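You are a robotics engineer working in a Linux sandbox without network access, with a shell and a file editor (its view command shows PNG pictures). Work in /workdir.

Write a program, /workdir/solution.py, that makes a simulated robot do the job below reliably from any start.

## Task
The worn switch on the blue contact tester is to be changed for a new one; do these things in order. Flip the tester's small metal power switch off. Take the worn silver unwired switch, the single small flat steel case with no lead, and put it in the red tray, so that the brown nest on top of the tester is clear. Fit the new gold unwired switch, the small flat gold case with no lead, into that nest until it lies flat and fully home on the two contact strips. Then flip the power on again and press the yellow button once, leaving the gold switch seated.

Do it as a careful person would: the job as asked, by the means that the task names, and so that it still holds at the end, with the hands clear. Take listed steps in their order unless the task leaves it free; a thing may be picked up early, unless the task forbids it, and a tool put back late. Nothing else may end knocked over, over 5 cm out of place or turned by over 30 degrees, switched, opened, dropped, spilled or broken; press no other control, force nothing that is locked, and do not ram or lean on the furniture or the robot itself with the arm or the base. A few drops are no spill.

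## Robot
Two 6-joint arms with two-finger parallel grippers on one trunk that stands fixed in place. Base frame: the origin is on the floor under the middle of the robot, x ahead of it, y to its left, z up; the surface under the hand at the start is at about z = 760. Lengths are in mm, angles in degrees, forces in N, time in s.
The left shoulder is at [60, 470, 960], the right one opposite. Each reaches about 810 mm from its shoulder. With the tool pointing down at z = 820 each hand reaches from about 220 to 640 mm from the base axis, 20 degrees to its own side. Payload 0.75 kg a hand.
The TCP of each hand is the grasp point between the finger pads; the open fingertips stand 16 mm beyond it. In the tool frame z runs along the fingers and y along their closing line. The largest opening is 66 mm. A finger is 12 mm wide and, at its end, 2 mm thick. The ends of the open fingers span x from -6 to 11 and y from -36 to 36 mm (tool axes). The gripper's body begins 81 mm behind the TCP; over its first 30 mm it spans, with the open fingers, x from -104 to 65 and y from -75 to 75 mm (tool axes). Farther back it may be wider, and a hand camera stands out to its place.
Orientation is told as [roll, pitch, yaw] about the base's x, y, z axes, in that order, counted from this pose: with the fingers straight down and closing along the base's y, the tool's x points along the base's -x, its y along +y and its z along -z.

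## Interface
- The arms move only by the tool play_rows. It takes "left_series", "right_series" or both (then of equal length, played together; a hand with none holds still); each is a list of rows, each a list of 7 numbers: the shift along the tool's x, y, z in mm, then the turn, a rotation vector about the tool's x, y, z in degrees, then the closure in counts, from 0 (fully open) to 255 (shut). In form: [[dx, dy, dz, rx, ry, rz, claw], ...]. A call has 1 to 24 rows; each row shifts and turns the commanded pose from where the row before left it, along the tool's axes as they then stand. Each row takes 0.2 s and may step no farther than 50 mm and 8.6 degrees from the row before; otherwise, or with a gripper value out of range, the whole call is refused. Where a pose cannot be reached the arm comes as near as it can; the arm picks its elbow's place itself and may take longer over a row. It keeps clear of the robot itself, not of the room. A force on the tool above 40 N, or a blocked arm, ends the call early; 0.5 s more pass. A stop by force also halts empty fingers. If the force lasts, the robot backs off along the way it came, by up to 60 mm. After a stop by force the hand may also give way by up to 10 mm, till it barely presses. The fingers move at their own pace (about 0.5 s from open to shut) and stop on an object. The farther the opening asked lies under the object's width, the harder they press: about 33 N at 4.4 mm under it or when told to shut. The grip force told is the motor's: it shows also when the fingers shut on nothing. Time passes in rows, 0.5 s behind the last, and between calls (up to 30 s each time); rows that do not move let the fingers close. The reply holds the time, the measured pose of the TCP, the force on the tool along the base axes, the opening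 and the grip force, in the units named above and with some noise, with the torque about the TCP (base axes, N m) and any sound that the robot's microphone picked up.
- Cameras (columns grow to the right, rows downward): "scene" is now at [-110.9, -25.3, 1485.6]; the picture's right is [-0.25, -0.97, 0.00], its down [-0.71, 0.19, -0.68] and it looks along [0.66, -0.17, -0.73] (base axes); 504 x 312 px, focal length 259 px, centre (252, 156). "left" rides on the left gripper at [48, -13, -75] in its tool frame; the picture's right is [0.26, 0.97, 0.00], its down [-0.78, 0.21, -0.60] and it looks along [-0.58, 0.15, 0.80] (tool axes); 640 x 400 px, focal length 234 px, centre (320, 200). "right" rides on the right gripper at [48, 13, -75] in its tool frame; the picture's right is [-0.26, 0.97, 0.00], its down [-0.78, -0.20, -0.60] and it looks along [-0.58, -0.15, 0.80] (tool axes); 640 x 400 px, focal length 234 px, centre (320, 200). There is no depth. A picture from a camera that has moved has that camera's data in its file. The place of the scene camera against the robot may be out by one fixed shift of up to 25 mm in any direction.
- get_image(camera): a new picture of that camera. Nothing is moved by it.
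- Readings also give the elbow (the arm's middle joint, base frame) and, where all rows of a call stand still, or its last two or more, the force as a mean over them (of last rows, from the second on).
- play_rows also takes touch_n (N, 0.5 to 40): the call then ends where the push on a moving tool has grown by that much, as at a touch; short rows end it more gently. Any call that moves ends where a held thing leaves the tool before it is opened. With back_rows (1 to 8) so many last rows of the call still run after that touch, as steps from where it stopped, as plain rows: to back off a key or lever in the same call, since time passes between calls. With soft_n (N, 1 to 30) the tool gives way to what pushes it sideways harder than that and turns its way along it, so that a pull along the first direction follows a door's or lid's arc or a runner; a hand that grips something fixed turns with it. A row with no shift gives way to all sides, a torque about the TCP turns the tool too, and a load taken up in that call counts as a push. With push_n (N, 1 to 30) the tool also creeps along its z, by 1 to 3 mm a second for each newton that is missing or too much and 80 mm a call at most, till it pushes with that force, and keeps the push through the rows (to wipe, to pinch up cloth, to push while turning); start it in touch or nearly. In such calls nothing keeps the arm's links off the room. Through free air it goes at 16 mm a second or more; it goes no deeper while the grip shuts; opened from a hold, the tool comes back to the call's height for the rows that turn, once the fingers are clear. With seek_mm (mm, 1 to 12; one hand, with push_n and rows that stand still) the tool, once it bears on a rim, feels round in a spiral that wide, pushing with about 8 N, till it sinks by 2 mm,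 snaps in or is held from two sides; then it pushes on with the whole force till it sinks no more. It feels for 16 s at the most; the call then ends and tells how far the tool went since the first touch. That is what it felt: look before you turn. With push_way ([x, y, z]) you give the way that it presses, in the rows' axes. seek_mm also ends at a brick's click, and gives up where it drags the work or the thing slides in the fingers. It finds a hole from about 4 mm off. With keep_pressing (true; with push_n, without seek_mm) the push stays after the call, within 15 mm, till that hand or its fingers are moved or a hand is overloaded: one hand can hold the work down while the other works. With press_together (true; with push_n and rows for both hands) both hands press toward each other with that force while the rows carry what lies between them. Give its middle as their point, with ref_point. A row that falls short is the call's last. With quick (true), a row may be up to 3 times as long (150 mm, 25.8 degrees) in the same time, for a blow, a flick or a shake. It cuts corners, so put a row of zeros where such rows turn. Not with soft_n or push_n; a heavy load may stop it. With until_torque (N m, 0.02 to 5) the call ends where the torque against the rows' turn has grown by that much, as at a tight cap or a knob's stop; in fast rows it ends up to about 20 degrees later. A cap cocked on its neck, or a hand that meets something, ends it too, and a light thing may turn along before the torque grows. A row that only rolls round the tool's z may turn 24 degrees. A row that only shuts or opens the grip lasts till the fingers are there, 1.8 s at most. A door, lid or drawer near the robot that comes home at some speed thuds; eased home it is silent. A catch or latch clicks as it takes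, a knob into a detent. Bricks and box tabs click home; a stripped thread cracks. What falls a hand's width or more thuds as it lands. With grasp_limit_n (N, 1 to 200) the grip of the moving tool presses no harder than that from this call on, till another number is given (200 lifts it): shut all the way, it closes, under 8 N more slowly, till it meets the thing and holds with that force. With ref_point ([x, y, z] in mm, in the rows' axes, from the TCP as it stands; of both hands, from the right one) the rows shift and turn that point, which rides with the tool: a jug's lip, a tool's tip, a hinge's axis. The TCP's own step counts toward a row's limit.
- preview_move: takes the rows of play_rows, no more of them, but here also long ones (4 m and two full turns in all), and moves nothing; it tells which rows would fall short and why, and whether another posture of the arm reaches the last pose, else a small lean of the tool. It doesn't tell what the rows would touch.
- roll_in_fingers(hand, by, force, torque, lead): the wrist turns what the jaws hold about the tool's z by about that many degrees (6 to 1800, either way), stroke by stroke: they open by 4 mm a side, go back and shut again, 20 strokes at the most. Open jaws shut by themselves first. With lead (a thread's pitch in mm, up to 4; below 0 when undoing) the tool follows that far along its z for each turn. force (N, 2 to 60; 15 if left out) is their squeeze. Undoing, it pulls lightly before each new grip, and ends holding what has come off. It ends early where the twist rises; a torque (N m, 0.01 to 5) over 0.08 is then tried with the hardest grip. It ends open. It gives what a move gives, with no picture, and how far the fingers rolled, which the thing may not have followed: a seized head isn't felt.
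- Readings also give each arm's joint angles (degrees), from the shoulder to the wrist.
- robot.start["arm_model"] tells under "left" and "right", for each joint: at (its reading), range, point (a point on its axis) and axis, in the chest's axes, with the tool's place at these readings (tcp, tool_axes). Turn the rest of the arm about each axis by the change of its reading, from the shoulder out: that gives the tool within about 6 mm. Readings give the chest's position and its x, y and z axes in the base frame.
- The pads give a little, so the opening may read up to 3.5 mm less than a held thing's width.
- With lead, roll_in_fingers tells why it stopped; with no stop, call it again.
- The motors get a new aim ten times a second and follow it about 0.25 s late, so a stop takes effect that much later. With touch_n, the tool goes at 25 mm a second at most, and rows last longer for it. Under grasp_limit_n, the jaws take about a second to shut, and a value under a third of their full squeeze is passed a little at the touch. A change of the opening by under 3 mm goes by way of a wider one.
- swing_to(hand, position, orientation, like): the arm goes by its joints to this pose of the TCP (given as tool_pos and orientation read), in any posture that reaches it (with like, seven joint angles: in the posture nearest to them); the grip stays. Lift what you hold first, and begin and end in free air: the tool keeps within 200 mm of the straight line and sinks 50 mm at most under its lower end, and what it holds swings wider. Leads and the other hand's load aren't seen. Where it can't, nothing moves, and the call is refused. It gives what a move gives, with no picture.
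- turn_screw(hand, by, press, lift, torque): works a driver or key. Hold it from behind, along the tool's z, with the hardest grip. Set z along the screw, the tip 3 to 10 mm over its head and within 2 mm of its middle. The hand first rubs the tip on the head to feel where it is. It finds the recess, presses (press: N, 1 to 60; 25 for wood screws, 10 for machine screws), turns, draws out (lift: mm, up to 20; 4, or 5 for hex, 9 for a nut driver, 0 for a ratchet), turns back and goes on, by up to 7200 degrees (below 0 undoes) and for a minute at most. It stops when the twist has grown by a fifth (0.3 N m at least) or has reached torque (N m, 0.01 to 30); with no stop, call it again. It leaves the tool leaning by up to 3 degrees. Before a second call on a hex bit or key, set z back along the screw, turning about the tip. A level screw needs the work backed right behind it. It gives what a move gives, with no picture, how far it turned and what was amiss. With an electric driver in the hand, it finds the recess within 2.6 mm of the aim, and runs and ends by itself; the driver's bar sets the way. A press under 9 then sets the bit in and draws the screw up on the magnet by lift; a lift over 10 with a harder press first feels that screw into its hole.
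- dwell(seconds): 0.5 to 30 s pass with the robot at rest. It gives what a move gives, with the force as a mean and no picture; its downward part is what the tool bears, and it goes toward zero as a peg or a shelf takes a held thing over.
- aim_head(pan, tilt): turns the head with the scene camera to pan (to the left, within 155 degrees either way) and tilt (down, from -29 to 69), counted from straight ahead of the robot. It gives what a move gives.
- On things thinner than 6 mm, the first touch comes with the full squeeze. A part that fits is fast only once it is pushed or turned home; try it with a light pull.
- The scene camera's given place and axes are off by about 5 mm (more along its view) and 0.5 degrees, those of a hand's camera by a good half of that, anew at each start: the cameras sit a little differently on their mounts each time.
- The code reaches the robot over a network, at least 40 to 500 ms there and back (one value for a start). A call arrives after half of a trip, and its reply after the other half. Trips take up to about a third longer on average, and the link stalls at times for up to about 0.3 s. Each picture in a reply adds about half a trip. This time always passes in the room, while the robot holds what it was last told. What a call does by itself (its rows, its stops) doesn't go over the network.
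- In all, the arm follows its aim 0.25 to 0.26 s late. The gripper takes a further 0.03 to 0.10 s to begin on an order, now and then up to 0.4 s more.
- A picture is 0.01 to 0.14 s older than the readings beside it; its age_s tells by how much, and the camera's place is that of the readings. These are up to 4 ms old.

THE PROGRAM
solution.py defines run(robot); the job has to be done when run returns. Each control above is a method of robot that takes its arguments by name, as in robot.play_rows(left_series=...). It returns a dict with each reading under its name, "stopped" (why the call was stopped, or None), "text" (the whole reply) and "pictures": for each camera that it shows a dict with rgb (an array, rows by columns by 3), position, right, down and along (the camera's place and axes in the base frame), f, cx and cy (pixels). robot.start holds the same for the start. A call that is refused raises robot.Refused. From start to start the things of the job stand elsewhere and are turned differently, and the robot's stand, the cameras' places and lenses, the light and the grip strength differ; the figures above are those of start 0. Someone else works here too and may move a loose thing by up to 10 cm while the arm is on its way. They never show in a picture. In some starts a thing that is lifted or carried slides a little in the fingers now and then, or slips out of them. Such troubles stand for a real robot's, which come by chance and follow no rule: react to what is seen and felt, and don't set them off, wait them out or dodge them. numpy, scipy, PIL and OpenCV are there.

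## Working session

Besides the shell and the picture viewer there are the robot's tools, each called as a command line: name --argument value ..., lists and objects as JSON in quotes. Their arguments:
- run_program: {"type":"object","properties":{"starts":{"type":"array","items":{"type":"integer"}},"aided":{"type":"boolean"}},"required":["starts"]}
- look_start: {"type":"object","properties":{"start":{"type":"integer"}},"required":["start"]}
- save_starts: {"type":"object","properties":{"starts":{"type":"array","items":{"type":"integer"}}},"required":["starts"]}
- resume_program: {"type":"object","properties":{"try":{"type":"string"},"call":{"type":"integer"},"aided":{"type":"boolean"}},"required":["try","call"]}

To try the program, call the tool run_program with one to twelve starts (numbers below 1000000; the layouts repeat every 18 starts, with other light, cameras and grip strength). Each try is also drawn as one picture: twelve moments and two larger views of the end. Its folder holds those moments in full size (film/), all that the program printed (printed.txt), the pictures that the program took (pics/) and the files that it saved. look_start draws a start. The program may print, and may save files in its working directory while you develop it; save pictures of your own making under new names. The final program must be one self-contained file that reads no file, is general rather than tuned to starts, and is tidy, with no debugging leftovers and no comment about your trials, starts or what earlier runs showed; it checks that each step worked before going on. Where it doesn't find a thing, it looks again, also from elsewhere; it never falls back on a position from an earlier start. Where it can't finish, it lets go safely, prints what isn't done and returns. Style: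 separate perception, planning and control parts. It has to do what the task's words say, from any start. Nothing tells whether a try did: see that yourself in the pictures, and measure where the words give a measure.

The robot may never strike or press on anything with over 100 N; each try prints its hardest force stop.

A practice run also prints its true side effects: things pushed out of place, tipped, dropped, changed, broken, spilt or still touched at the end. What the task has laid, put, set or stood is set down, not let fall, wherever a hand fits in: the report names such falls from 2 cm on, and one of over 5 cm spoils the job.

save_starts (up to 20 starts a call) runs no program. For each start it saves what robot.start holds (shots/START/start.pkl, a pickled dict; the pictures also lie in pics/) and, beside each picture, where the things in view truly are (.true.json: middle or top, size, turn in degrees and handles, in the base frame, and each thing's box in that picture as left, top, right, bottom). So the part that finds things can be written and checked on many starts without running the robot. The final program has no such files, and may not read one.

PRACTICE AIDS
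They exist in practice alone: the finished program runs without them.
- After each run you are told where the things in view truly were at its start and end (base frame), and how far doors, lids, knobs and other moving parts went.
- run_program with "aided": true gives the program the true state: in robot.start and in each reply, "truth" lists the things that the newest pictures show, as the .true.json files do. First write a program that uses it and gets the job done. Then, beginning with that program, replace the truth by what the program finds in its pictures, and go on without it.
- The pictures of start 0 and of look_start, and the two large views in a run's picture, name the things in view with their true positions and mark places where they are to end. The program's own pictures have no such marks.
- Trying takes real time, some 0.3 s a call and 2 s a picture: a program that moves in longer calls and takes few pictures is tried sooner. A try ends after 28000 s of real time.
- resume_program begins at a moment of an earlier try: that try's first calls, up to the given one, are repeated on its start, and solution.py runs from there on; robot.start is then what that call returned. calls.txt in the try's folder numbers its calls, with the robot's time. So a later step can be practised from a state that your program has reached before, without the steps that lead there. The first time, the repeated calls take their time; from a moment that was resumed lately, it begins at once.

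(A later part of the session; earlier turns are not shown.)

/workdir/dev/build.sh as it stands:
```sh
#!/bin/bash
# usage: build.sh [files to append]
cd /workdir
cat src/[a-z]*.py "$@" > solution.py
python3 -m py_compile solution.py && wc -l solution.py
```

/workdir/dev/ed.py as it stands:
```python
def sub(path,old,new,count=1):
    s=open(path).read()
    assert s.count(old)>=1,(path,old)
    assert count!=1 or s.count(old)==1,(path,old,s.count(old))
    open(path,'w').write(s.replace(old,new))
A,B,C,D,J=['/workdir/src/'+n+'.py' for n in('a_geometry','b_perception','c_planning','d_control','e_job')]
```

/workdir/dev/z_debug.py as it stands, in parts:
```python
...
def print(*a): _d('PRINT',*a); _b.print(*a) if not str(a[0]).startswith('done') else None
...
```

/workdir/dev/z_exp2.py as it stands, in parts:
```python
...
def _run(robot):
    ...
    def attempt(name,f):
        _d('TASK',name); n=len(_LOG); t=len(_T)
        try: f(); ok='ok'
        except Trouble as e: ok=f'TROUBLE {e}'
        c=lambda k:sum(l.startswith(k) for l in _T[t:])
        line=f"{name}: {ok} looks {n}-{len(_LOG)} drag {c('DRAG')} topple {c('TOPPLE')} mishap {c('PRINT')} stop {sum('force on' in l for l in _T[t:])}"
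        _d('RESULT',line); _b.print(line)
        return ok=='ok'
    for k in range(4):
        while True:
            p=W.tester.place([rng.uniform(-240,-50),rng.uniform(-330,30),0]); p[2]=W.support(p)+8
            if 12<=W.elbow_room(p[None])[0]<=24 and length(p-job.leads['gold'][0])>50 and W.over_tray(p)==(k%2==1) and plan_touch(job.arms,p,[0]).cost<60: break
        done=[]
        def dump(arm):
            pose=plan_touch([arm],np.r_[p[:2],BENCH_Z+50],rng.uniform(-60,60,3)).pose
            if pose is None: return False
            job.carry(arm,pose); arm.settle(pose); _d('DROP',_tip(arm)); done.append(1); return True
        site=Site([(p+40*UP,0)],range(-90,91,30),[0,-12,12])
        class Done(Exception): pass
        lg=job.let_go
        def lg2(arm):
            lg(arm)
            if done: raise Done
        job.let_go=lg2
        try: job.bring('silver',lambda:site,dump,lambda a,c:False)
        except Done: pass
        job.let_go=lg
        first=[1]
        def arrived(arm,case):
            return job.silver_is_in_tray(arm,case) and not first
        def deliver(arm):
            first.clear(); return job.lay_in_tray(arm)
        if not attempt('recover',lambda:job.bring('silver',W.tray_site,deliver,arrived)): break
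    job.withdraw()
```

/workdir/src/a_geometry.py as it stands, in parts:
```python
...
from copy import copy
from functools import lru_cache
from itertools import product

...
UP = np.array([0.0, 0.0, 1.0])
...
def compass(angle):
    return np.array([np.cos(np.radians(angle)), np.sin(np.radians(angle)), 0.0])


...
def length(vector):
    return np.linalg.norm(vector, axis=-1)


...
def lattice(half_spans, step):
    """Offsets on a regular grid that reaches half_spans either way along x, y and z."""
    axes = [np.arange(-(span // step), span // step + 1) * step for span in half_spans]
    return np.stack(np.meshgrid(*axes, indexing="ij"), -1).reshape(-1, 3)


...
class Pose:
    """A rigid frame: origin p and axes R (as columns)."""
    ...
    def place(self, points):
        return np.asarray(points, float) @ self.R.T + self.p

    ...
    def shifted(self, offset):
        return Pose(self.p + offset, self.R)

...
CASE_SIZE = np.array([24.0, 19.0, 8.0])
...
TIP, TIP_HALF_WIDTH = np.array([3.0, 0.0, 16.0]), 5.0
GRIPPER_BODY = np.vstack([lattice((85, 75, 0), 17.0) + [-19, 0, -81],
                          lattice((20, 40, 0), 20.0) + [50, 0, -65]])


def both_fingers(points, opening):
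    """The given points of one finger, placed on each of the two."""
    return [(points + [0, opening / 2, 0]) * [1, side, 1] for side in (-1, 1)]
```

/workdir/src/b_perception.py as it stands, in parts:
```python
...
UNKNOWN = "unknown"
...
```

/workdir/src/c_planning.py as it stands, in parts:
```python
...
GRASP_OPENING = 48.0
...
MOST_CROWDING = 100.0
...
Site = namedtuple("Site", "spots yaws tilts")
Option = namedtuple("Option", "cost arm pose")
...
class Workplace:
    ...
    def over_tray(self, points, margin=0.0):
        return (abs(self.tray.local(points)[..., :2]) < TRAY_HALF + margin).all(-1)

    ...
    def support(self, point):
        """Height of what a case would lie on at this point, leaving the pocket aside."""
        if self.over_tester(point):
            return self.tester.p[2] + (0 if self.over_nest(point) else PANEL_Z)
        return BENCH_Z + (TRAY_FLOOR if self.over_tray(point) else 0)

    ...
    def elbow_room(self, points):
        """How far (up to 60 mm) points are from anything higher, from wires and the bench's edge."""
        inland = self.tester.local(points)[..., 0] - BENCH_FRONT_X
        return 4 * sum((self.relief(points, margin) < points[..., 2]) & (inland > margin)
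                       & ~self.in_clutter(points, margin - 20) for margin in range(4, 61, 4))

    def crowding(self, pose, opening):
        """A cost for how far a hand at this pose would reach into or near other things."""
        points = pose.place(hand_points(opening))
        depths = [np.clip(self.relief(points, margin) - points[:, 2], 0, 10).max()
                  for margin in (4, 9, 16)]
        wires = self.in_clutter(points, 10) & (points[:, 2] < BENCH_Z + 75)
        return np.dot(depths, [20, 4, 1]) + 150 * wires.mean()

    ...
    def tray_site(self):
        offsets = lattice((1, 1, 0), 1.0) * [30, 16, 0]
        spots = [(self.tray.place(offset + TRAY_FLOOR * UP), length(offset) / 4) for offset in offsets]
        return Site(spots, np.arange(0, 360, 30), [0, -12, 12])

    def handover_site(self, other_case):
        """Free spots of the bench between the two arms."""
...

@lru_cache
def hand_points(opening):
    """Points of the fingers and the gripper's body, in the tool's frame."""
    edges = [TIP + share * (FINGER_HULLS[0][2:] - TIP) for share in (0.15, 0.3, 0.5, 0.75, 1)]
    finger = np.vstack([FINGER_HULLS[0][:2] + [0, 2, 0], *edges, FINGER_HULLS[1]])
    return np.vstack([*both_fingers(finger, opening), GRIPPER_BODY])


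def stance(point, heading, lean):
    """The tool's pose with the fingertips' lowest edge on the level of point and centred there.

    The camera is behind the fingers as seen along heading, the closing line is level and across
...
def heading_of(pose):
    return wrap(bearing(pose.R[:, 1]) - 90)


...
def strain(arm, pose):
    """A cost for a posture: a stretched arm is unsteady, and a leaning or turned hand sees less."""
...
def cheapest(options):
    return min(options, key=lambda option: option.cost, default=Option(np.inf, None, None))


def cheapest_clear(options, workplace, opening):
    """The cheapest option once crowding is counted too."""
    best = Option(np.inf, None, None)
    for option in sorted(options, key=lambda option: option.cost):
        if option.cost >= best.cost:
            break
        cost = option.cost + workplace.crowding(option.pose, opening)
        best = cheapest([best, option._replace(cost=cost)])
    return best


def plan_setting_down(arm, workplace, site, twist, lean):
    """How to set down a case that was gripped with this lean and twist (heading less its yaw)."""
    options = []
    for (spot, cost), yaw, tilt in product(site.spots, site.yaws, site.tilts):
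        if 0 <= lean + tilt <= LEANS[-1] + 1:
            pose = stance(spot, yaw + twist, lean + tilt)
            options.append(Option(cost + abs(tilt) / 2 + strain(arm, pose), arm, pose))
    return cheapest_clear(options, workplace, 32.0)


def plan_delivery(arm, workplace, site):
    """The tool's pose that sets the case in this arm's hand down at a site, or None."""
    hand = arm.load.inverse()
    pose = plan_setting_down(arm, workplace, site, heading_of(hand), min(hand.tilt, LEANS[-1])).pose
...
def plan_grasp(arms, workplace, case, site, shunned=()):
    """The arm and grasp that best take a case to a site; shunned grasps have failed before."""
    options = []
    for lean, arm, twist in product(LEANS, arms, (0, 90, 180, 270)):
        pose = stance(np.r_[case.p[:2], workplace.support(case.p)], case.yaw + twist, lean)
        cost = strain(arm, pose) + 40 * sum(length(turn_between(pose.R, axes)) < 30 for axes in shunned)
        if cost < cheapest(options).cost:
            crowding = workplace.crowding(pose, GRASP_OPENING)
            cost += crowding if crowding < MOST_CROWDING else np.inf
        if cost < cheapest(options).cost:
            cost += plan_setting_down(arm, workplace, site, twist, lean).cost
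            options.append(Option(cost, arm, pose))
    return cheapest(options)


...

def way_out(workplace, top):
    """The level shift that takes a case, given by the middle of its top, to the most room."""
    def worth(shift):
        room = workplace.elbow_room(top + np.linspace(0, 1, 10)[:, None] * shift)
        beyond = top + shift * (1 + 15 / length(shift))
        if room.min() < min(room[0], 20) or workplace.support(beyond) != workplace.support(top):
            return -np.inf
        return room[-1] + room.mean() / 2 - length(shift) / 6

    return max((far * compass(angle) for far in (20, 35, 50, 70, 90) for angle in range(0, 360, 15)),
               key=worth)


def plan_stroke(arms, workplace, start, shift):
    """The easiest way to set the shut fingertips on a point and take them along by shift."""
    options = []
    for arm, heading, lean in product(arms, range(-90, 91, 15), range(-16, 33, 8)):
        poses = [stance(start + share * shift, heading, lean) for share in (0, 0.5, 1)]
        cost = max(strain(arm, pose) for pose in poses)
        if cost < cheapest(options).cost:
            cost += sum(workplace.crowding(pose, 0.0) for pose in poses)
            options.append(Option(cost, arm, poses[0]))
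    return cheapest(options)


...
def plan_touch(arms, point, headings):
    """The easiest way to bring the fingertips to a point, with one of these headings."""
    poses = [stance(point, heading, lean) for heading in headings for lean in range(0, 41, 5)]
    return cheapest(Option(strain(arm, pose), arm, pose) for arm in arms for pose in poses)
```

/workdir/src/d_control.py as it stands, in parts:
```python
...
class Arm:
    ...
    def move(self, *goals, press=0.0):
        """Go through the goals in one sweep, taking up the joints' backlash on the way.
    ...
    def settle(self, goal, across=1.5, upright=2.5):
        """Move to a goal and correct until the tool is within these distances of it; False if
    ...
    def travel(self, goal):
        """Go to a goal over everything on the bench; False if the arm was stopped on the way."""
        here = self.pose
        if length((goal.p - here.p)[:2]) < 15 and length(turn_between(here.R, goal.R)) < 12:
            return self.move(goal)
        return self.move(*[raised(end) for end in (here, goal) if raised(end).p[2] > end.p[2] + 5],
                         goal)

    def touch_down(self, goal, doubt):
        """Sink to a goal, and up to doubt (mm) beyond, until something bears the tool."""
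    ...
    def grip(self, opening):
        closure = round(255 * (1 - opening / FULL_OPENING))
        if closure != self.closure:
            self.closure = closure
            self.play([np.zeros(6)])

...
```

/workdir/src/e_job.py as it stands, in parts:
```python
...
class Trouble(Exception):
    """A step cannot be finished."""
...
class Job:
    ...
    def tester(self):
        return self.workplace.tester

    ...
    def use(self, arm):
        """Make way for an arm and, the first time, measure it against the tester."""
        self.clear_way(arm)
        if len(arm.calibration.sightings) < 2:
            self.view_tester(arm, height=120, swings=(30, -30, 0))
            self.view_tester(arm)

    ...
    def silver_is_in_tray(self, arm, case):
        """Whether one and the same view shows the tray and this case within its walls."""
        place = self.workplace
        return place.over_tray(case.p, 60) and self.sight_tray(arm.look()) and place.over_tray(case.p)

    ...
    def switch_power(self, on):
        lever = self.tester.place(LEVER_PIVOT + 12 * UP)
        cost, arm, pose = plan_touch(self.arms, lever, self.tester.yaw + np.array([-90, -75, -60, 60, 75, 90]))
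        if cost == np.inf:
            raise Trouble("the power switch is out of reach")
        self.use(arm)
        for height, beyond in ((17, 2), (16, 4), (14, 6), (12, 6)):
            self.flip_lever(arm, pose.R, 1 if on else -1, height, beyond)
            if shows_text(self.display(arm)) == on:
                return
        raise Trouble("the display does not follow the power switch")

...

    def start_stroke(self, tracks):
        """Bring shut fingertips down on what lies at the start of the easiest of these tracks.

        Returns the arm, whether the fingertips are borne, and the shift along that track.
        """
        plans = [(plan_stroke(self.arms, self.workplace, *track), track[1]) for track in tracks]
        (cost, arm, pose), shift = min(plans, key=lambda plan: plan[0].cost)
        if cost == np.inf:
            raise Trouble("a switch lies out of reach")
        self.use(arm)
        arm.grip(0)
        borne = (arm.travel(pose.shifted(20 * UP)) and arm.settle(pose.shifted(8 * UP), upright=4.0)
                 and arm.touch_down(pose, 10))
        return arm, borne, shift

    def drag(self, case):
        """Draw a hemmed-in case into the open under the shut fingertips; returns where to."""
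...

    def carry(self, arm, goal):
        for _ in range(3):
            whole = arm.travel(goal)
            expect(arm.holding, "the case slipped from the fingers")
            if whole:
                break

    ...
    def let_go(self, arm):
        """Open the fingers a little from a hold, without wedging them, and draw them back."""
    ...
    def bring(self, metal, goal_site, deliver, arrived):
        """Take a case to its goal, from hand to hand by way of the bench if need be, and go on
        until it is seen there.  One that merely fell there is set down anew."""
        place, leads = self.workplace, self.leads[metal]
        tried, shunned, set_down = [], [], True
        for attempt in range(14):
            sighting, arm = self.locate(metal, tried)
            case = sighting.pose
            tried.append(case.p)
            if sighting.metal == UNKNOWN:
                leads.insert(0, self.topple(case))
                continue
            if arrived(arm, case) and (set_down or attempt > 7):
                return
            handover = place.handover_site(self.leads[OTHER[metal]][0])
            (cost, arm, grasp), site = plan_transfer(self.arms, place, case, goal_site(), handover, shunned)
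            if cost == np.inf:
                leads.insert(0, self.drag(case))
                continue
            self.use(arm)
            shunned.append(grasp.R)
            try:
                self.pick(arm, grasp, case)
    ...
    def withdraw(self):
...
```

run_program --starts '[22,0,17]' --aided true

```text
start 22: the program ran to its end; ended at 435 s after 283 calls; force stops 0; side effects: unwired switch was let fall 3 cm into its place; picture: runs/023_start22/film.png
truly, at the start (base frame, mm): unwired switch middle [562.0, 239.0, 836.0], turned -125.0 degrees; red parts tray top [418.0, 73.0, 763.0], turned 126.0 degrees; unwired switch middle [322.0, 285.0, 764.0], turned 101.0 degrees; tester nest top [550.0, 232.0, 830.0], turned -90.0 degrees; test button middle [547.0, 160.0, 827.0], slid to -0.0 (shut 0.0, open 4.0); parts tray middle [418.0, 73.0, 780.0], turned 126.0 degrees; heat dial middle [564.0, -131.0, 845.0], turned to 0.0 degrees (shut 0.0, open 180.0); cooling fan switch middle [560.0, -186.0, 852.0], turned to -18.0 degrees (shut -18.0, open 18.0); wired switch middle [364.0, 549.0, 843.0], turned -47.0 degrees
truly, at the end (base frame, mm): tester power switch middle [551.0, 107.0, 839.0], turned to 18.0 degrees (shut -18.0, open 18.0); red parts tray top [392.0, 59.0, 763.0], turned 125.0 degrees; unwired switch middle [322.0, 285.0, 764.0], turned 101.0 degrees; tester nest top [550.0, 232.0, 830.0], turned -90.0 degrees; test button middle [547.0, 160.0, 827.0], slid to -0.0 (shut 0.0, open 4.0); wired switch middle [364.0, 549.0, 843.0], turned -47.0 degrees; wired switch middle [396.0, 644.0, 858.0], turned -72.0 degrees; white sleeve bunch middle [525.0, 558.0, 822.0], turned -87.0 degrees; switch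 bunch middle [523.0, 530.0, 789.0], turned -90.0 degrees; switch bunch middle [513.0, 609.0, 821.0], turned -90.0 degrees; wired switch middle [378.0, 696.0, 870.0], turned -100.0 degrees; wired switch middle [451.0, 666.0, 858.0], turned -91.0 degrees; switch bunch middle [586.0, 482.0, 805.0], turned -90.0 degrees; cooling fan switch middle [560.0, -186.0, 852.0], turned to -18.0 degrees (shut -18.0, open 18.0); white sleeve bunch middle [590.0, 529.0, 828.0], turned -91.0 degrees; wired switch middle [436.0, 698.0, 857.0], turned -75.0 degrees
truly, parts that move: test button slides from 0 (shut) to 4 (open) mm: -0 at the start, -0 to -0 on the way, -0 at the end; heat dial turns from 0 (shut) to 180 (open) degrees: 0 at the start, 0 to 0 on the way, 0 at the end; cooling fan switch turns from -18 (shut) to 18 (open) degrees: -18 at the start, -18 to -18 on the way, -18 at the end; tester power switch turns from -18 (shut) to 18 (open) degrees: 18 at the start, 18 to 18 on the way, 18 at the end
recover: ok looks 6-13 drag 0 topple 0 mishap 0 stop 0
recover: ok looks 16-28 drag 1 topple 0 mishap 0 stop 0
recover: ok looks 31-45 drag 1 topple 0 mishap 0 stop 0
recover: TROUBLE the silver switch was not found looks 48-71 drag 0 topple 1 mishap 0 stop 0

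start 0: the program ran to its end; ended at 506 s after 287 calls; force stops 2, the hardest at 44 N; side effects: unwired switch was let fall 3 cm into its place; picture: runs/023_start0/film.png
truly, at the start (base frame, mm): tester power switch middle [501.0, -43.0, 839.0], turned to 18.0 degrees (shut -18.0, open 18.0); unwired switch middle [500.0, 65.0, 836.0], turned -90.0 degrees; red parts tray top [320.0, -170.0, 763.0], turned -90.0 degrees; unwired switch middle [340.0, 50.0, 764.0], turned -90.0 degrees; tester nest top [500.0, 82.0, 830.0], turned -90.0 degrees; test button middle [497.0, 10.0, 827.0], slid to -0.0 (shut 0.0, open 4.0); parts tray middle [320.0, -170.0, 780.0], turned -90.0 degrees; wired switch middle [314.0, 399.0, 843.0], turned -47.0 degrees; heat dial middle [514.0, -281.0, 845.0], turned to 0.0 degrees (shut 0.0, open 180.0); switch bunch middle [473.0, 380.0, 789.0], turned -90.0 degrees; switch bunch middle [536.0, 332.0, 805.0], turned -90.0 degrees; white sleeve bunch middle [475.0, 408.0, 822.0], turned -87.0 degrees; wired switch middle [327.0, 450.0, 805.0], turned -159.0 degrees; steel case middle [267.0, 431.0, 764.0], turned -110.0 degrees; wired switch middle [346.0, 494.0, 858.0], turned -72.0 degrees; switch bunch middle [463.0, 459.0, 821.0], turned -90.0 degrees
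truly, at the end (base frame, mm): tester power switch middle [501.0, -43.0, 839.0], turned to 18.0 degrees (shut -18.0, open 18.0); unwired switch middle [422.0, -143.0, 764.0], turned -59.0 degrees; red parts tray top [320.0, -170.0, 763.0], turned -90.0 degrees; unwired switch middle [340.0, 50.0, 764.0], turned -90.0 degrees; tester nest top [500.0, 82.0, 830.0], turned -90.0 degrees; test button middle [497.0, 10.0, 827.0], slid to -0.0 (shut 0.0, open 4.0); wired switch middle [314.0, 399.0, 843.0], turned -47.0 degrees; wired switch middle [346.0, 494.0, 858.0], turned -72.0 degrees; wired switch middle [328.0, 546.0, 870.0], turned -100.0 degrees; wired switch middle [331.0, 538.0, 862.0], turned -76.0 degrees; wired switch middle [327.0, 450.0, 805.0], turned -159.0 degrees; wired switch middle [401.0, 516.0, 858.0], turned -91.0 degrees; wired switch middle [386.0, 548.0, 857.0], turned -75.0 degrees; white sleeve bunch middle [475.0, 408.0, 822.0], turned -87.0 degrees; switch bunch middle [463.0, 459.0, 821.0], turned -90.0 degrees; steel case middle [267.0, 431.0, 764.0], turned -110.0 degrees
truly, parts that move: tester power switch turns from -18 (shut) to 18 (open) degrees: 18 at the start, 18 to 18 on the way, 18 at the end; test button slides from 0 (shut) to 4 (open) mm: -0 at the start, -0 to -0 on the way, -0 at the end; heat dial turns from 0 (shut) to 180 (open) degrees: 0 at the start, 0 to 0 on the way, 0 at the end; cooling fan switch turns from -18 (shut) to 18 (open) degrees: -18 at the start, -18 to -18 on the way, -18 at the end
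recover: TROUBLE the silver switch could not be put in its place looks 12-68 drag 14 topple 0 mishap 0 stop 2

start 17: the program ran to its end; ended at 761 s after 402 calls; force stops 0; side effects: tray fail was pushed out of place; picture: runs/023_start17/film.png
truly, at the start (base frame, mm): tester power switch middle [501.0, -93.0, 839.0], turned to 18.0 degrees (shut -18.0, open 18.0); unwired switch middle [495.0, 33.0, 835.0], turned 8.0 degrees; red parts tray top [353.0, -190.0, 763.0], turned 159.0 degrees; unwired switch middle [354.0, 53.0, 764.0], turned -107.0 degrees; tester nest top [500.0, 32.0, 830.0], turned -90.0 degrees; wired switch middle [314.0, 349.0, 843.0], turned -47.0 degrees; parts tray middle [353.0, -190.0, 780.0], turned 159.0 degrees; white sleeve bunch middle [475.0, 358.0, 822.0], turned -87.0 degrees; switch bunch middle [473.0, 330.0, 789.0], turned -90.0 degrees; switch bunch middle [536.0, 282.0, 805.0], turned -90.0 degrees; switch bunch middle [464.0, 409.0, 821.0], turned -90.0 degrees; wired switch middle [327.0, 400.0, 805.0], turned -159.0 degrees; wired switch middle [346.0, 444.0, 858.0], turned -72.0 degrees; heat dial middle [514.0, -331.0, 845.0], turned to 0.0 degrees (shut 0.0, open 180.0); white sleeve bunch middle [540.0, 329.0, 828.0], turned -91.0 degrees; steel case middle [267.0, 381.0, 764.0], turned -110.0 degrees
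truly, at the end (base frame, mm): tester power switch middle [501.0, -93.0, 839.0], turned to 18.0 degrees (shut -18.0, open 18.0); unwired switch middle [262.0, -272.0, 768.0], turned -89.0 degrees; red parts tray top [265.0, -272.0, 763.0], turned 160.0 degrees; unwired switch middle [354.0, 53.0, 764.0], turned -107.0 degrees; tester nest top [500.0, 32.0, 830.0], turned -90.0 degrees; test button middle [497.0, -40.0, 827.0], slid to -0.0 (shut 0.0, open 4.0); wired switch middle [314.0, 349.0, 843.0], turned -47.0 degrees; wired switch middle [346.0, 444.0, 858.0], turned -72.0 degrees; wired switch middle [328.0, 496.0, 870.0], turned -100.0 degrees; wired switch middle [401.0, 466.0, 858.0], turned -91.0 degrees; wired switch middle [386.0, 498.0, 857.0], turned -75.0 degrees; switch bunch middle [464.0, 409.0, 821.0], turned -90.0 degrees; parts tray middle [265.0, -272.0, 780.0], turned 160.0 degrees; white sleeve bunch middle [475.0, 358.0, 822.0], turned -87.0 degrees; wired switch middle [310.0, 463.0, 789.0], turned -81.0 degrees; switch lead middle [454.0, 459.0, 841.0]
truly, parts that move: tester power switch turns from -18 (shut) to 18 (open) degrees: 18 at the start, 18 to 18 on the way, 18 at the end; heat dial turns from 0 (shut) to 180 (open) degrees: 0 at the start, 0 to 0 on the way, 0 at the end; test button slides from 0 (shut) to 4 (open) mm: -0 at the start, -0 to -0 on the way, -0 at the end; cooling fan switch turns from -18 (shut) to 18 (open) degrees: -18 at the start, -18 to -18 on the way, -18 at the end
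recover: ok looks 10-20 drag 0 topple 0 mishap 0 stop 0
recover: ok looks 23-89 drag 6 topple 0 mishap 4 stop 0
recover: ok looks 92-98 drag 0 topple 0 mishap 0 stop 0
recover: ok looks 101-108 drag 0 topple 0 mishap 0 stop 0
```

```bash
cd /workdir; f(){ grep -E "^(TASK|DROP|RESULT|PLANSTROKE|PRINT|TOPPLE|FOUND|  true|  touch|  STOP)" runs/023_start$1/trace.txt | sed -E 's/ +/ /g; s/\[ /[/g; s/( true [^t]*t[0-9]+) .*/\1/' | cut -c1-100 | uniq; }; echo == 22; f 22 | sed -n '/^TASK/,$p' | tail -n +9 | head -52; echo == 0; f 0 | sed -n '/^TASK/,$p' | head -14;  echo == 17; f 17 | awk '/^TASK/{n++} n==2' | head -44
```

```text
== 22
FOUND [-129.5 -154.2 -69. ] y53.9 t0.0 q1.91 silver
 touch True
DROP l tip[-108.3 -139. -22.4] h-14 l0 w17.8
TASK recover
 true [-104. -142. -68.] y160 t0
FOUND [-103.1 -141.5 -69. ] y159.5 t0.0 q2.11 silver
PLANSTROKE 12 ('left', 30, 16) [-103.1 -141.5 -61. ] shift [-33.8 -9.1 0. ] room [20 52]
 touch True
 true [-130. -155. -68.] y160 t0
FOUND [-128.8 -152.8 -69. ] y159.6 t0.0 q2.05 silver
 touch True
 true [-164. -166. -68.] y116 t0
FOUND [-159.5 -162.9 -69. ] y113.1 t0.0 q1.96 silver
RESULT recover: ok looks 16-28 drag 1 topple 0 mishap 0 stop 0
 true [-164. -166. -68.] y116 t0
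FOUND [-159.2 -161.4 -69. ] y114.7 t0.0 q1.88 silver
 touch True
DROP l tip[-117.4 -254.7 -21.1] h-30 l20 w22.8
TASK recover
 true [-115. -257. -72.] y55 t0
FOUND [-115.2 -255.9 -72. ] y54.1 t0.0 q2.19 silver
PLANSTROKE 21 ('right', 60, 16) [-115.2 -255.9 -64. ] shift [-0. -70. 0.] room [20 60]
 touch True
 true [-116. -300. -72.] y53 t0
FOUND [-114.5 -296.5 -72. ] y50.4 t0.0 q1.86 silver
 touch True
 true [-158. -165. -68.] y57 t0
FOUND [-155.9 -157.5 -69. ] y56.4 t0.0 q1.97 silver
RESULT recover: ok looks 31-45 drag 1 topple 0 mishap 0 stop 0
 true [-158. -165. -68.] y57 t0
FOUND [-155.5 -157.5 -69. ] y56.4 t0.0 q1.97 silver
 touch True
DROP l tip[-192. -160.5 -22.8] h-40 l1 w22.8
TASK recover
 true [-202. -154. -63.] y44 t90
FOUND [-199.6 -150. -69. ] y45.7 t0.0 q1.75 unknown
TOPPLE
PLANSTROKE 27 ('left', -45, 8) [-182.4 -166.8 -69. ] shift [-27.9 22.7 0. ] room [28 16]
PLANSTROKE 262 ('left', -15, 16) [-216.7 -133.2 -69. ] shift [27.9 -22.7 -0. ] room [4 28]
 touch True
 true [-217. -139. -63.] y40 t90
 true [-228. 53. -72.] y101 t0
RESULT recover: TROUBLE the silver switch was not found looks 48-71 drag 0 topple 1 mishap 0 stop 0
== 0
TASK recover
 true [-97. -270. -72.] y-64 t0
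FOUND [-94.1 -268.8 -72. ] y115.4 t0.0 q1.81 silver
PLANSTROKE 30 ('right', 0, 8) [-94.1 -268.8 -64. ] shift [14.1 14.1 0. ] room [20 32]
 touch True
 true [-81. -253. -72.] y-64 t0
FOUND [-77.7 -253. -72. ] y115.8 t0.0 q1.94 silver
PLANSTROKE 8 ('right', 0, 16) [-77.7 -253. -64. ] shift [-5.2 -19.3 0. ] room [28 36]
 touch True
 true [-81. -264. -72.] y-64 t0
FOUND [-78.6 -264.1 -72. ] y114.8 t0.0 q1.80 silver
PLANSTROKE 17 ('right', 0, 16) [-78.6 -264.1 -64. ] shift [-0. -20. 0.] room [28 32]
 touch True
 true [-78. -274. -72.] y-64 t0
== 17
TASK recover
 true [-116. -188. -68.] y-175 t180
FOUND [-116.6 -189. -69. ] y4.4 t0.0 q2.01 silver
PLANSTROKE 25 ('right', 45, 24) [-116.6 -189. -61. ] shift [-17.5 -30.3 0. ] room [12 48]
 touch True
 true [-126. -214. -68.] y-176 t180
FOUND [-127.2 -214.9 -69. ] y3.9 t0.0 q2.10 silver
PLANSTROKE 57 ('right', 60, 8) [-127.2 -214.9 -61. ] shift [-43.3 -25. 0. ] room [12 52]
 touch True
 true [-164. -235. -68.] y-176 t180
FOUND [-165.3 -236. -69. ] y3.0 t0.0 q2.04 silver
PLANSTROKE 58 ('right', 45, 8) [-165.3 -236. -61. ] shift [-17.5 -30.3 0. ] room [12 48]
 touch True
 true [-176. -261. -68.] y-176 t180
FOUND [-177.5 -261. -69. ] y3.5 t0.0 q1.96 silver
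PLANSTROKE 127 ('right', 75, 8) [-177.5 -261. -61. ] shift [-43.3 -25. 0. ] room [12 52]
 touch True
 true [-212. -280. -68.] y-177 t180
FOUND [-213.6 -279.9 -69. ] y3.3 t0.0 q2.02 silver
PRINT silver switch: the case was not seen there; looking again
 true [-212. -280. -68.] y-177 t180
FOUND [-213.4 -279.6 -69. ] y3.4 t0.0 q2.03 silver
PLANSTROKE 38 ('right', -30, 16) [-213.4 -279.6 -61. ] shift [-17.5 -30.3 0. ] room [20 48]
 touch True
 true [-212. -284. -68.] y-178 t180
FOUND [-213.5 -284.3 -69. ] y1.5 t0.0 q2.11 silver
PRINT silver switch: the case was not seen there; looking again
 true [-212. -284. -68.] y-178 t180
FOUND [-213.8 -284.6 -69. ] y1.8 t0.0 q2.08 silver
PRINT silver switch: the case was not seen there; looking again
 true [-212. -284. -68.] y-178 t180
FOUND [-213.6 -284.4 -69. ] y1.2 t0.0 q2.10 silver
PRINT silver switch: the case was not seen there; looking again
 true [-212. -284. -68.] y-178 t180
FOUND [-215.1 -283.4 -69. ] y1.4 t0.0 q2.13 silver
PLANSTROKE 66 ('right', -30, 16) [-215.1 -283.4 -61. ] shift [-24.7 -24.7 0. ] room [20 52]
 touch True
 true [-228. -306. -68.] y178 t180
FOUND [-230.8 -304.1 -69. ] y-2.7 t0.0 q2.09 silver
 touch True
 true [-237. -309. -68.] y-179 t180
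FOUND [-238.9 -308.3 -69. ] y0.5 t0.0 q1.96 silver
RESULT recover: ok looks 23-89 drag 6 topple 0 mishap 4 stop 0
 true [-237. -309. -68.] y-179 t180
```

```bash
cd /workdir && g(){ sed -E 's/ +/ /g; s/\[ /[/g' | cut -c1-130; }; grep -A9 "PLANSTROKE 21 " runs/023_start22/trace.txt | tail -5 | g;  grep -A14 "PLANSTROKE 21 " runs/023_start22/trace.txt | tail -5 | g; echo; grep -B5 -m2 "not seen there" runs/023_start17/trace.txt | g; echo; grep -B3 STOP runs/023_start0/trace.txt | g; awk '/^TASK/{n++} n==4' runs/023_start17/trace.txt | grep true | g | cut -c1-40
```

```text
 move nudge t252.7 r tip[-114. -256.5 -54.7] h60 l15 w0.0 miss [1.3 -0.4 -0. ]
 move t253.7 r tip[-114.5 -256.2 -64.9] h60 l16 w0.0 miss [0.7 -0.2 -2.3] {'press': 6.0} [1.6, -0.3, 11.7]
 touch True
 move t257.6 r tip[-121.8 -321.2 -66.9] h61 l16 w0.0 miss [-1.4 4.9 4.4] 
LET_GO
 move t260.0 r tip[-137.6 -347.8 38.4] h60 l16 w0.0 miss [0.4 -3.8 -4.6] 
LOCATE silver
 move t263.5 r tip[-166.8 -312.4 39.7] h-0 l0 w0.0 miss [1.1 -3.7 -3.3] 
 grip 66 r tip[-166.2 -311.3 40.5] h-0 l1 w66.0
 look#37 r tip[-165.8 -310.8 40.8] h-0 l0 w66.0

PLAN 178 ('right', 94, 16) direct
PICK
 grip 48 r tip[-264.7 -264.3 43.8] h-0 l0 w47.9
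 move t280.3 r tip[-211.7 -278.7 -36.4] h94 l16 w47.9 miss [1.8 1.1 1.2] 
 look#33 r tip[-211.7 -276.2 -36.6] h94 l16 w47.9
PRINT silver switch: the case was not seen there; looking again
--
PLAN 308 ('right', 92, 24) direct
PICK
 grip 48 r tip[-225.8 -313. 43.7] h30 l0 w47.9
 move t345.1 r tip[-213.7 -283.8 -36.9] h92 l25 w47.9 miss [-0.1 0.3 -0. ] 
 look#43 r tip[-213.7 -280.6 -36.9] h92 l24 w47.9
PRINT silver switch: the case was not seen there; looking again

 move t373.3 r tip[-12.5 -194.9 -43.7] h-29 l24 w0.0 miss [-0.2 7.6 10.2] 
 move t374.3 r tip[-12.7 -194.9 -43.8] h-29 l24 w0.0 miss [-0.3 7.5 10.1] 
 move t375.3 r tip[-12.6 -195. -44. ] h-29 l24 w0.0 miss [-0.2 7.4 9.9] 
 STOP stopped in row 1 (right hand): the force on the tool passed its limit at 42 N (the readings are from after the stop); the co
--
DRAG
PLANSTROKE 337 ('right', -30, 24) [-22.4 -174.5 -64. ] shift [-60.6 -35. 0. ] room [12 32]
 grip 0 r tip[-59.6 -115.9 64.9] h15 l20 w0.0
 STOP stopped in row 16 (right hand): the force on the tool passed its limit at 44 N (the readings are from after the stop); the c
 true [-241. -284. -68.] y-87 t180 [-146
 true [-238. -304. -68.] y-89 t180 [-146
```

```bash
cd /workdir && g(){ sed -E 's/ +/ /g; s/\[ /[/g' | cut -c1-130; }; awk '/^TASK silver/{n++} n==3' runs/022_start22/trace.txt | sed -n '/^RESULT/q;p' | tac | sed '/^LAY_IN_TRAY/q' | tac | g | head -22; echo ...; tac runs/022_start22/trace.txt | sed '/^SEAT/q' | tac | g | grep -v correct | tail -22
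```

```text
LAY_IN_TRAY
 move t230.5 l tip[-126. -160. 39.] h-30 l0 w17.8 miss [0.9 -0.9 -4. ] 
 look#42 l tip[-125.9 -160. 39.4] h-30 l0 w17.8
 tray [-127.9 -164.3 -72. ] y126.8 t0.0
 move t232.6 l tip[-129.2 -163. -53. ] h-30 l1 w17.8 miss [-1.7 1.2 -4.8] 
 move t233.7 l tip[-127.7 -164.7 -64.6] h-30 l0 w17.8 miss [-0.2 -0.2 -2.3] {'press': 6.0} [7.5, -8.6, 15.1]
 touch True
LET_GO
 grip 30 l tip[-127.6 -166. -63.6] h-30 l0 w30.0
 move t238.8 l tip[-127.8 -166.6 37.7] h-29 l0 w30.0 miss [0.1 -0.8 -5.3] 
LOCATE silver
 move t241.2 l tip[-175.4 -177.6 43.8] h-0 l0 w30.0 miss [-1.8 0.2 0.8] 
 grip 66 l tip[-176.3 -177.9 43.7] h-0 l0 w66.0
 look#43 l tip[-176.2 -178.1 44.1] h-0 l0 w66.0
 true [-125. -167. -68.] y145 t0 [-228. 53. -72.] y101 t0
 tray [-123.9 -161.4 -72. ] y126.8 t0.0
 cases 763 | [-127.4 -164.7 -69. ] y144.8 t0.0 q2.07 silver 
 look#44 l tip[-176.3 -178.1 44.4] h-0 l0 w66.0
 tray [-123.5 -161.2 -72. ] y126.8 t0.0
...
 look#71 l tip[1.2 0.5 3.5] h-85 l7 w17.8
 held [2.1 -0.2 20.5] -> [2.1 -0.6 20.6] [0.1 1. -0.3] [0.6 -1. -1.2] y-90.0 t1.5 TRUE[1. -1. -2. 0.]
LET_GO
 grip 30 l tip[1.8 -0.8 3.4] h-85 l8 w30.0
 move t407.1 l tip[3.3 2.2 38.7] h-85 l8 w30.0 miss [1.7 -0.2 -4.3] 
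LOCATE gold
 move t411.4 l tip[-24.9 -8.3 75.5] h-0 l1 w30.0 miss [2.5 -0.5 5.5] 
 grip 66 l tip[-24.7 -8.2 75.8] h0 l1 w66.0
 look#72 l tip[-24.9 -7.8 76.2] h0 l1 w66.0
 true [1. -1. -2.] y90 t0
 cases 760 | [109.3 -43.5 -72. ] y0.5 t0.0 q1.75 glare crowded | [109.3 14. -72. ] y171.9 t0.0 q1.72 glare crowded
 cases 832 | [-12.4 128.4 0. ] y69.5 t0.0 q2.05 gold crowded | [-0.1 -1.7 0. ] y89.9 t0.0 q1.99 gold crowded
 cases 823 | [4.5 -0. -9.2] y90.5 t0.0 q1.66 gold crowded
GOLD_IS_SEATED
 move t415.4 l tip[-19. -5.3 46.2] h-0 l0 w66.0 miss [-0.5 -0.3 1.2] 
 grip 66 l tip[-19. -5.3 46.2] h-0 l0 w66.0
 look#73 l tip[-19. -4.9 46.5] h-0 l0 w66.0
 seated [0.4 -1.5 -0.8] y89.9 t0.0 q 2.07 room 1.5 gold TRUE[1. -1. -2. 0.]
RESULT gold: ok looks 61-74 drags 0 stops 0
 move t419.2 l tip[-256.5 151.9 211.2] h0 l1 w66.0 miss [-5.6 1.4 3.3] 
 grip 66 l tip[-256.5 151.9 211.2] h0 l1 w66.0
 grip 66 r tip[-317.5 -552.7 209. ] h0 l1 w66.0
```

```bash
cd /workdir && python3 - <<'E'
exec(open('dev/ed.py').read())
sub(A,"from functools import lru_cache\n","")
sub(C,'''    def crowding(self, pose, opening):
        """A cost for how far a hand at this pose would reach into or near other things."""
        points = pose.place(hand_points(opening))
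''','''    def crowding(self, points):
        """A cost for how far these points of a hand reach into or near other things."""
''')
sub(C,'''@lru_cache
def hand_points(opening):''','''def hand_points(opening):''')
sub(C,'''    return np.vstack([*both_fingers(finger, opening), GRIPPER_BODY])
''','''    return np.vstack([*both_fingers(finger, opening), GRIPPER_BODY])


SHUT_HAND, RELEASING_HAND = hand_points(0.0), hand_points(32.0)
GRASPING_HAND = np.vstack([hand_points(GRASP_OPENING), SIGHT_LINE])
''')
sub(A,'''def both_fingers(''','''def both_fingers(''')
sub(A,'''                          lattice((20, 40, 0), 20.0) + [50, 0, -65]])
''','''                          lattice((20, 40, 0), 20.0) + [50, 0, -65]])
SIGHT_LINE = np.linspace([18, 0, -2], [34, 0, -48], 6)  # from a case between the fingers to the camera
''')
s=open(C).read()
a=s.index('def cheapest_clear('); b=s.index('def plan_setting_down(')
s=s[:a]+s[b:]
a=s.index('def way_out('); b=s.index('def plan_stroke(')
s=s[:a]+'''def way_out(workplace, top):
    """The shortest level shift that takes a case, given by the middle of its top, into the open."""
    def worth(shift):
        room = workplace.elbow_room(top + np.linspace(0, 1, 15)[:, None] * shift)
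        beyond = top + shift * (1 + 15 / length(shift))
        if room.min() < min(room[0], 12) or workplace.support(beyond) != workplace.support(top):
            return -np.inf
        return 2 * min(room[-1], 52) + room.mean() / 2 - length(shift) / 8

    return max((far * compass(angle) for far in (25, 40, 60, 85, 115, 150) for angle in range(0, 360, 15)),
               key=worth)


'''+s[b:]
open(C,'w').write(s)
sub(C,'''            options.append(Option(cost + abs(tilt) / 2 + strain(arm, pose), arm, pose))
    return cheapest_clear(options, workplace, 32.0)
''','''            options.append(Option(cost + abs(tilt) / 2 + strain(arm, pose), arm, pose))
    best = cheapest([])
    for cost, _, pose in sorted(options, key=lambda option: option.cost):
        if cost < best.cost:
            best = cheapest([best, Option(cost + workplace.crowding(pose.place(RELEASING_HAND)), arm, pose)])
    return best
''')
sub(C,"workplace.crowding(pose, GRASP_OPENING)","workplace.crowding(pose.place(GRASPING_HAND))")
sub(C,'''        poses = [stance(start + share * shift, heading, lean) for share in (0, 0.5, 1)]
        cost = max(strain(arm, pose) for pose in poses)
        if cost < cheapest(options).cost:
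            cost += sum(workplace.crowding(pose, 0.0) for pose in poses)
            options.append(Option(cost, arm, poses[0]))
''','''        poses = [stance(point, heading, lean) for point in np.linspace(start, start + shift, 5)]
        cost = max(strain(arm, poses[0]), strain(arm, poses[-1]))
        if cost < cheapest(options).cost:
            crowding = max(workplace.crowding(pose.place(SHUT_HAND)) for pose in poses)
            if crowding < 3 * MOST_CROWDING:
                options.append(Option(cost + crowding, arm, poses[0]))
''')
s=open(J).read()
a=s.index('    def start_stroke('); b=s.index('    def carry(self, arm, goal):')
s=s[:a]+'''    def drag(self, top, shift):
        """Press the shut fingertips on the top of a case and draw them along; returns where to."""
        cost, arm, pose = plan_stroke(self.arms, self.workplace, top, shift)
        if cost == np.inf:
            raise Trouble("a switch lies where the fingers do not reach")
        self.use(arm)
        arm.grip(0)
        if (arm.travel(pose.shifted(20 * UP)) and arm.settle(pose.shifted(10 * UP), upright=4.0)
                and arm.touch_down(pose, 10)):
            pressed = arm.pose.shifted(-7 * UP)
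            arm.move(pressed, pressed.shifted(shift))
        end = arm.pose.place(TIP)
        self.let_go(arm)
        return end

    def draw_out(self, case):
        """Draw a case that no grasp fits into the open."""
        top = case.p + CASE_SIZE[2] * UP
        return self.drag(top, way_out(self.workplace, top))

    def topple(self, case):
        """Tip a case that stands on its edge onto its face, to the roomier side."""
        top, shifts = case.p + CASE_SIZE[1] * UP, np.outer([24, -24], case.R[:, 1])
        return self.drag(top, shifts[self.workplace.elbow_room(top + shifts).argmax()])

'''+s[b:]
open(J,'w').write(s)
sub(J,'''            if sighting.metal == UNKNOWN:
                leads.insert(0, self.topple(case))
                continue
            if arrived(arm, case) and (set_down or attempt > 7):
                return
''','''            there = arrived(arm, case)
            if there and (set_down or attempt > 7):
                return
            if sighting.metal == UNKNOWN:
                leads.insert(0, self.topple(case))
                continue
''')
sub(J,'''            if cost == np.inf:
                leads.insert(0, self.drag(case))
''','''            if cost == np.inf:
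                if there:
                    return
                leads.insert(0, self.draw_out(case))
''')
sub(J,'''One that merely fell there is set down anew."""''','''One that merely fell there is set down anew, if a hand fits in."""''')
E
python3 - <<'E'
s=open('/workdir/dev/z_exp2.py').read()
s=s.replace("W.over_tray(p)==(k%2==1)","W.over_tray(p)==(k==3)").replace("for k in range(4):","for k in range(4):")
s=s.replace("""        first=[1]
        def arrived(arm,case):
            return job.silver_is_in_tray(arm,case) and not first
""","""        first=[1]
        def arrived(arm,case):
            return job.silver_is_in_tray(arm,case) and (not first or plan_grasp(job.arms,W,case,W.tray_site()).cost==np.inf)
""")
open('/workdir/dev/z_exp2.py','w').write(s)
s=s[:s.index("    for k in range(4):")]+'''    # drop the gold case on open bench until it stands on an edge, then recover
    def state():
        t=[t for t in _S['truth'] if t['name']=='unwired switch' and t['centre'][2]<800]
        return t[0]['tilt'] if t else 0
    site=W.handover_site(W.tester.p); n=0
    for k in range(22):
        def dump(arm):
            pose=plan_touch([arm],site.spots[0][0]+rng.uniform(25,40)*UP,[heading_of(arm.pose)]).pose
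            if pose is None: return False
            pose=Pose(pose.p,pose.R)
            for lean in (50,40,30):
                q=stance(pose.place(TIP),heading_of(pose),lean)
                if strain(arm,q)<np.inf: pose=q; break
            job.carry(arm,pose); done.append(1); return True
        done=[]
        t=len(_T)
        try: job.bring('gold',lambda:Site(site.spots,range(0,360,45),[0,12,-12]),dump,lambda a,c:bool(done) and not 20<state()<160)
        except Trouble as e: _b.print('TROUBLE',e); break
        n+=sum(l.startswith('TOPPLE') for l in _T[t:])
        if n>2: break
    _b.print('drops',k+1,'topples',n)
    job.withdraw()
'''
open('/workdir/dev/z_exp3.py','w').write(s)
E
dev/build.sh dev/z_debug.py dev/z_exp2.py
```

```text
1883 solution.py
```

run_program --starts '[0,16]' --aided true

```text
start 0: the program ran to its end; ended at 484 s after 288 calls; force stops 0; side effects: none; picture: runs/024_start0/film.png
truly, at the start (base frame, mm): tester power switch middle [501.0, -43.0, 839.0], turned to 18.0 degrees (shut -18.0, open 18.0); unwired switch middle [500.0, 65.0, 836.0], turned -90.0 degrees; red parts tray top [320.0, -170.0, 763.0], turned -90.0 degrees; unwired switch middle [340.0, 50.0, 764.0], turned -90.0 degrees; tester nest top [500.0, 82.0, 830.0], turned -90.0 degrees; test button middle [497.0, 10.0, 827.0], slid to -0.0 (shut 0.0, open 4.0); parts tray middle [320.0, -170.0, 780.0], turned -90.0 degrees; wired switch middle [314.0, 399.0, 843.0], turned -47.0 degrees; heat dial middle [514.0, -281.0, 845.0], turned to 0.0 degrees (shut 0.0, open 180.0); switch bunch middle [473.0, 380.0, 789.0], turned -90.0 degrees; switch bunch middle [536.0, 332.0, 805.0], turned -90.0 degrees; white sleeve bunch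 middle [475.0, 408.0, 822.0], turned -87.0 degrees; wired switch middle [327.0, 450.0, 805.0], turned -159.0 degrees; steel case middle [267.0, 431.0, 764.0], turned -110.0 degrees; wired switch middle [346.0, 494.0, 858.0], turned -72.0 degrees; switch bunch middle [463.0, 459.0, 821.0], turned -90.0 degrees
truly, at the end (base frame, mm): unwired switch middle [290.0, -115.0, 768.0], turned 15.0 degrees; red parts tray top [324.0, -165.0, 763.0], turned -90.0 degrees; unwired switch middle [340.0, 50.0, 764.0], turned -90.0 degrees; tester nest top [500.0, 82.0, 830.0], turned -90.0 degrees; test button middle [497.0, 10.0, 827.0], slid to -0.0 (shut 0.0, open 4.0); wired switch middle [314.0, 399.0, 843.0], turned -47.0 degrees; wired switch middle [346.0, 494.0, 858.0], turned -72.0 degrees; wired switch middle [328.0, 546.0, 870.0], turned -100.0 degrees; wired switch middle [331.0, 538.0, 862.0], turned -76.0 degrees; wired switch middle [327.0, 450.0, 805.0], turned -159.0 degrees; wired switch middle [401.0, 516.0, 858.0], turned -91.0 degrees; wired switch middle [386.0, 548.0, 857.0], turned -75.0 degrees; white sleeve bunch middle [475.0, 408.0, 822.0], turned -87.0 degrees; switch bunch middle [463.0, 459.0, 821.0], turned -90.0 degrees; steel case middle [267.0, 431.0, 764.0], turned -110.0 degrees; switch lead middle [454.0, 509.0, 841.0]
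truly, parts that move: tester power switch turns from -18 (shut) to 18 (open) degrees: 18 at the start, 18 to 18 on the way, 18 at the end; test button slides from 0 (shut) to 4 (open) mm: -0 at the start, -0 to -0 on the way, -0 at the end; heat dial turns from 0 (shut) to 180 (open) degrees: 0 at the start, 0 to 0 on the way, 0 at the end; cooling fan switch turns from -18 (shut) to 18 (open) degrees: -18 at the start, -18 to -18 on the way, -18 at the end
recover: ok looks 7-30 drag 1 topple 0 mishap 2 stop 0
recover: ok looks 33-41 drag 0 topple 0 mishap 0 stop 0
recover: ok looks 49-59 drag 0 topple 0 mishap 0 stop 0
recover: ok looks 63-67 drag 0 topple 0 mishap 0 stop 0

start 16: the program ran to its end; ended at 618 s after 306 calls; force stops 9, the hardest at 61 N; side effects: unwired switch was let fall 4 cm into its place; picture: runs/024_start16/film.png
truly, at the start (base frame, mm): tester power switch middle [501.0, -43.0, 839.0], turned to 18.0 degrees (shut -18.0, open 18.0); unwired switch middle [505.0, 97.0, 836.0], turned 62.0 degrees; red parts tray top [356.0, -97.0, 763.0], turned 64.0 degrees; unwired switch middle [280.0, 42.0, 764.0], turned -171.0 degrees; tester nest top [500.0, 82.0, 830.0], turned -90.0 degrees; test button middle [497.0, 10.0, 827.0], slid to -0.0 (shut 0.0, open 4.0); parts tray middle [356.0, -97.0, 780.0], turned 64.0 degrees; heat dial middle [514.0, -281.0, 845.0], turned to 0.0 degrees (shut 0.0, open 180.0); wired switch middle [314.0, 399.0, 843.0], turned -47.0 degrees; switch bunch middle [473.0, 380.0, 789.0], turned -90.0 degrees; switch bunch middle [536.0, 332.0, 805.0], turned -90.0 degrees; white sleeve bunch middle [475.0, 408.0, 822.0], turned -87.0 degrees
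truly, at the end (base frame, mm): unwired switch middle [421.0, -208.0, 764.0], turned -33.0 degrees; red parts tray top [356.0, -97.0, 763.0], turned 64.0 degrees; unwired switch middle [280.0, 42.0, 764.0], turned -171.0 degrees; tester nest top [500.0, 82.0, 830.0], turned -90.0 degrees; test button middle [497.0, 10.0, 827.0], slid to -0.0 (shut 0.0, open 4.0); wired switch middle [314.0, 399.0, 843.0], turned -47.0 degrees; wired switch middle [346.0, 494.0, 858.0], turned -72.0 degrees; wired switch middle [328.0, 546.0, 870.0], turned -100.0 degrees; wired switch middle [401.0, 516.0, 858.0], turned -91.0 degrees; white sleeve bunch middle [475.0, 408.0, 822.0], turned -87.0 degrees; wired switch middle [386.0, 548.0, 857.0], turned -75.0 degrees; switch bunch middle [464.0, 459.0, 821.0], turned -90.0 degrees; cooling fan switch middle [510.0, -336.0, 852.0], turned to -18.0 degrees (shut -18.0, open 18.0); wired switch middle [310.0, 513.0, 789.0], turned -81.0 degrees; switch bunch middle [473.0, 380.0, 789.0], turned -90.0 degrees; heat dial middle [514.0, -281.0, 845.0], turned to 0.0 degrees (shut 0.0, open 180.0)
truly, parts that move: tester power switch turns from -18 (shut) to 18 (open) degrees: 18 at the start, 18 to 18 on the way, 18 at the end; test button slides from 0 (shut) to 4 (open) mm: -0 at the start, -0 to -0 on the way, -0 at the end; heat dial turns from 0 (shut) to 180 (open) degrees: 0 at the start, 0 to 0 on the way, 0 at the end; cooling fan switch turns from -18 (shut) to 18 (open) degrees: -18 at the start, -18 to -18 on the way, -18 at the end
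recover: TROUBLE the silver switch could not be put in its place looks 11-88 drag 14 topple 5 mishap 0 stop 9
```

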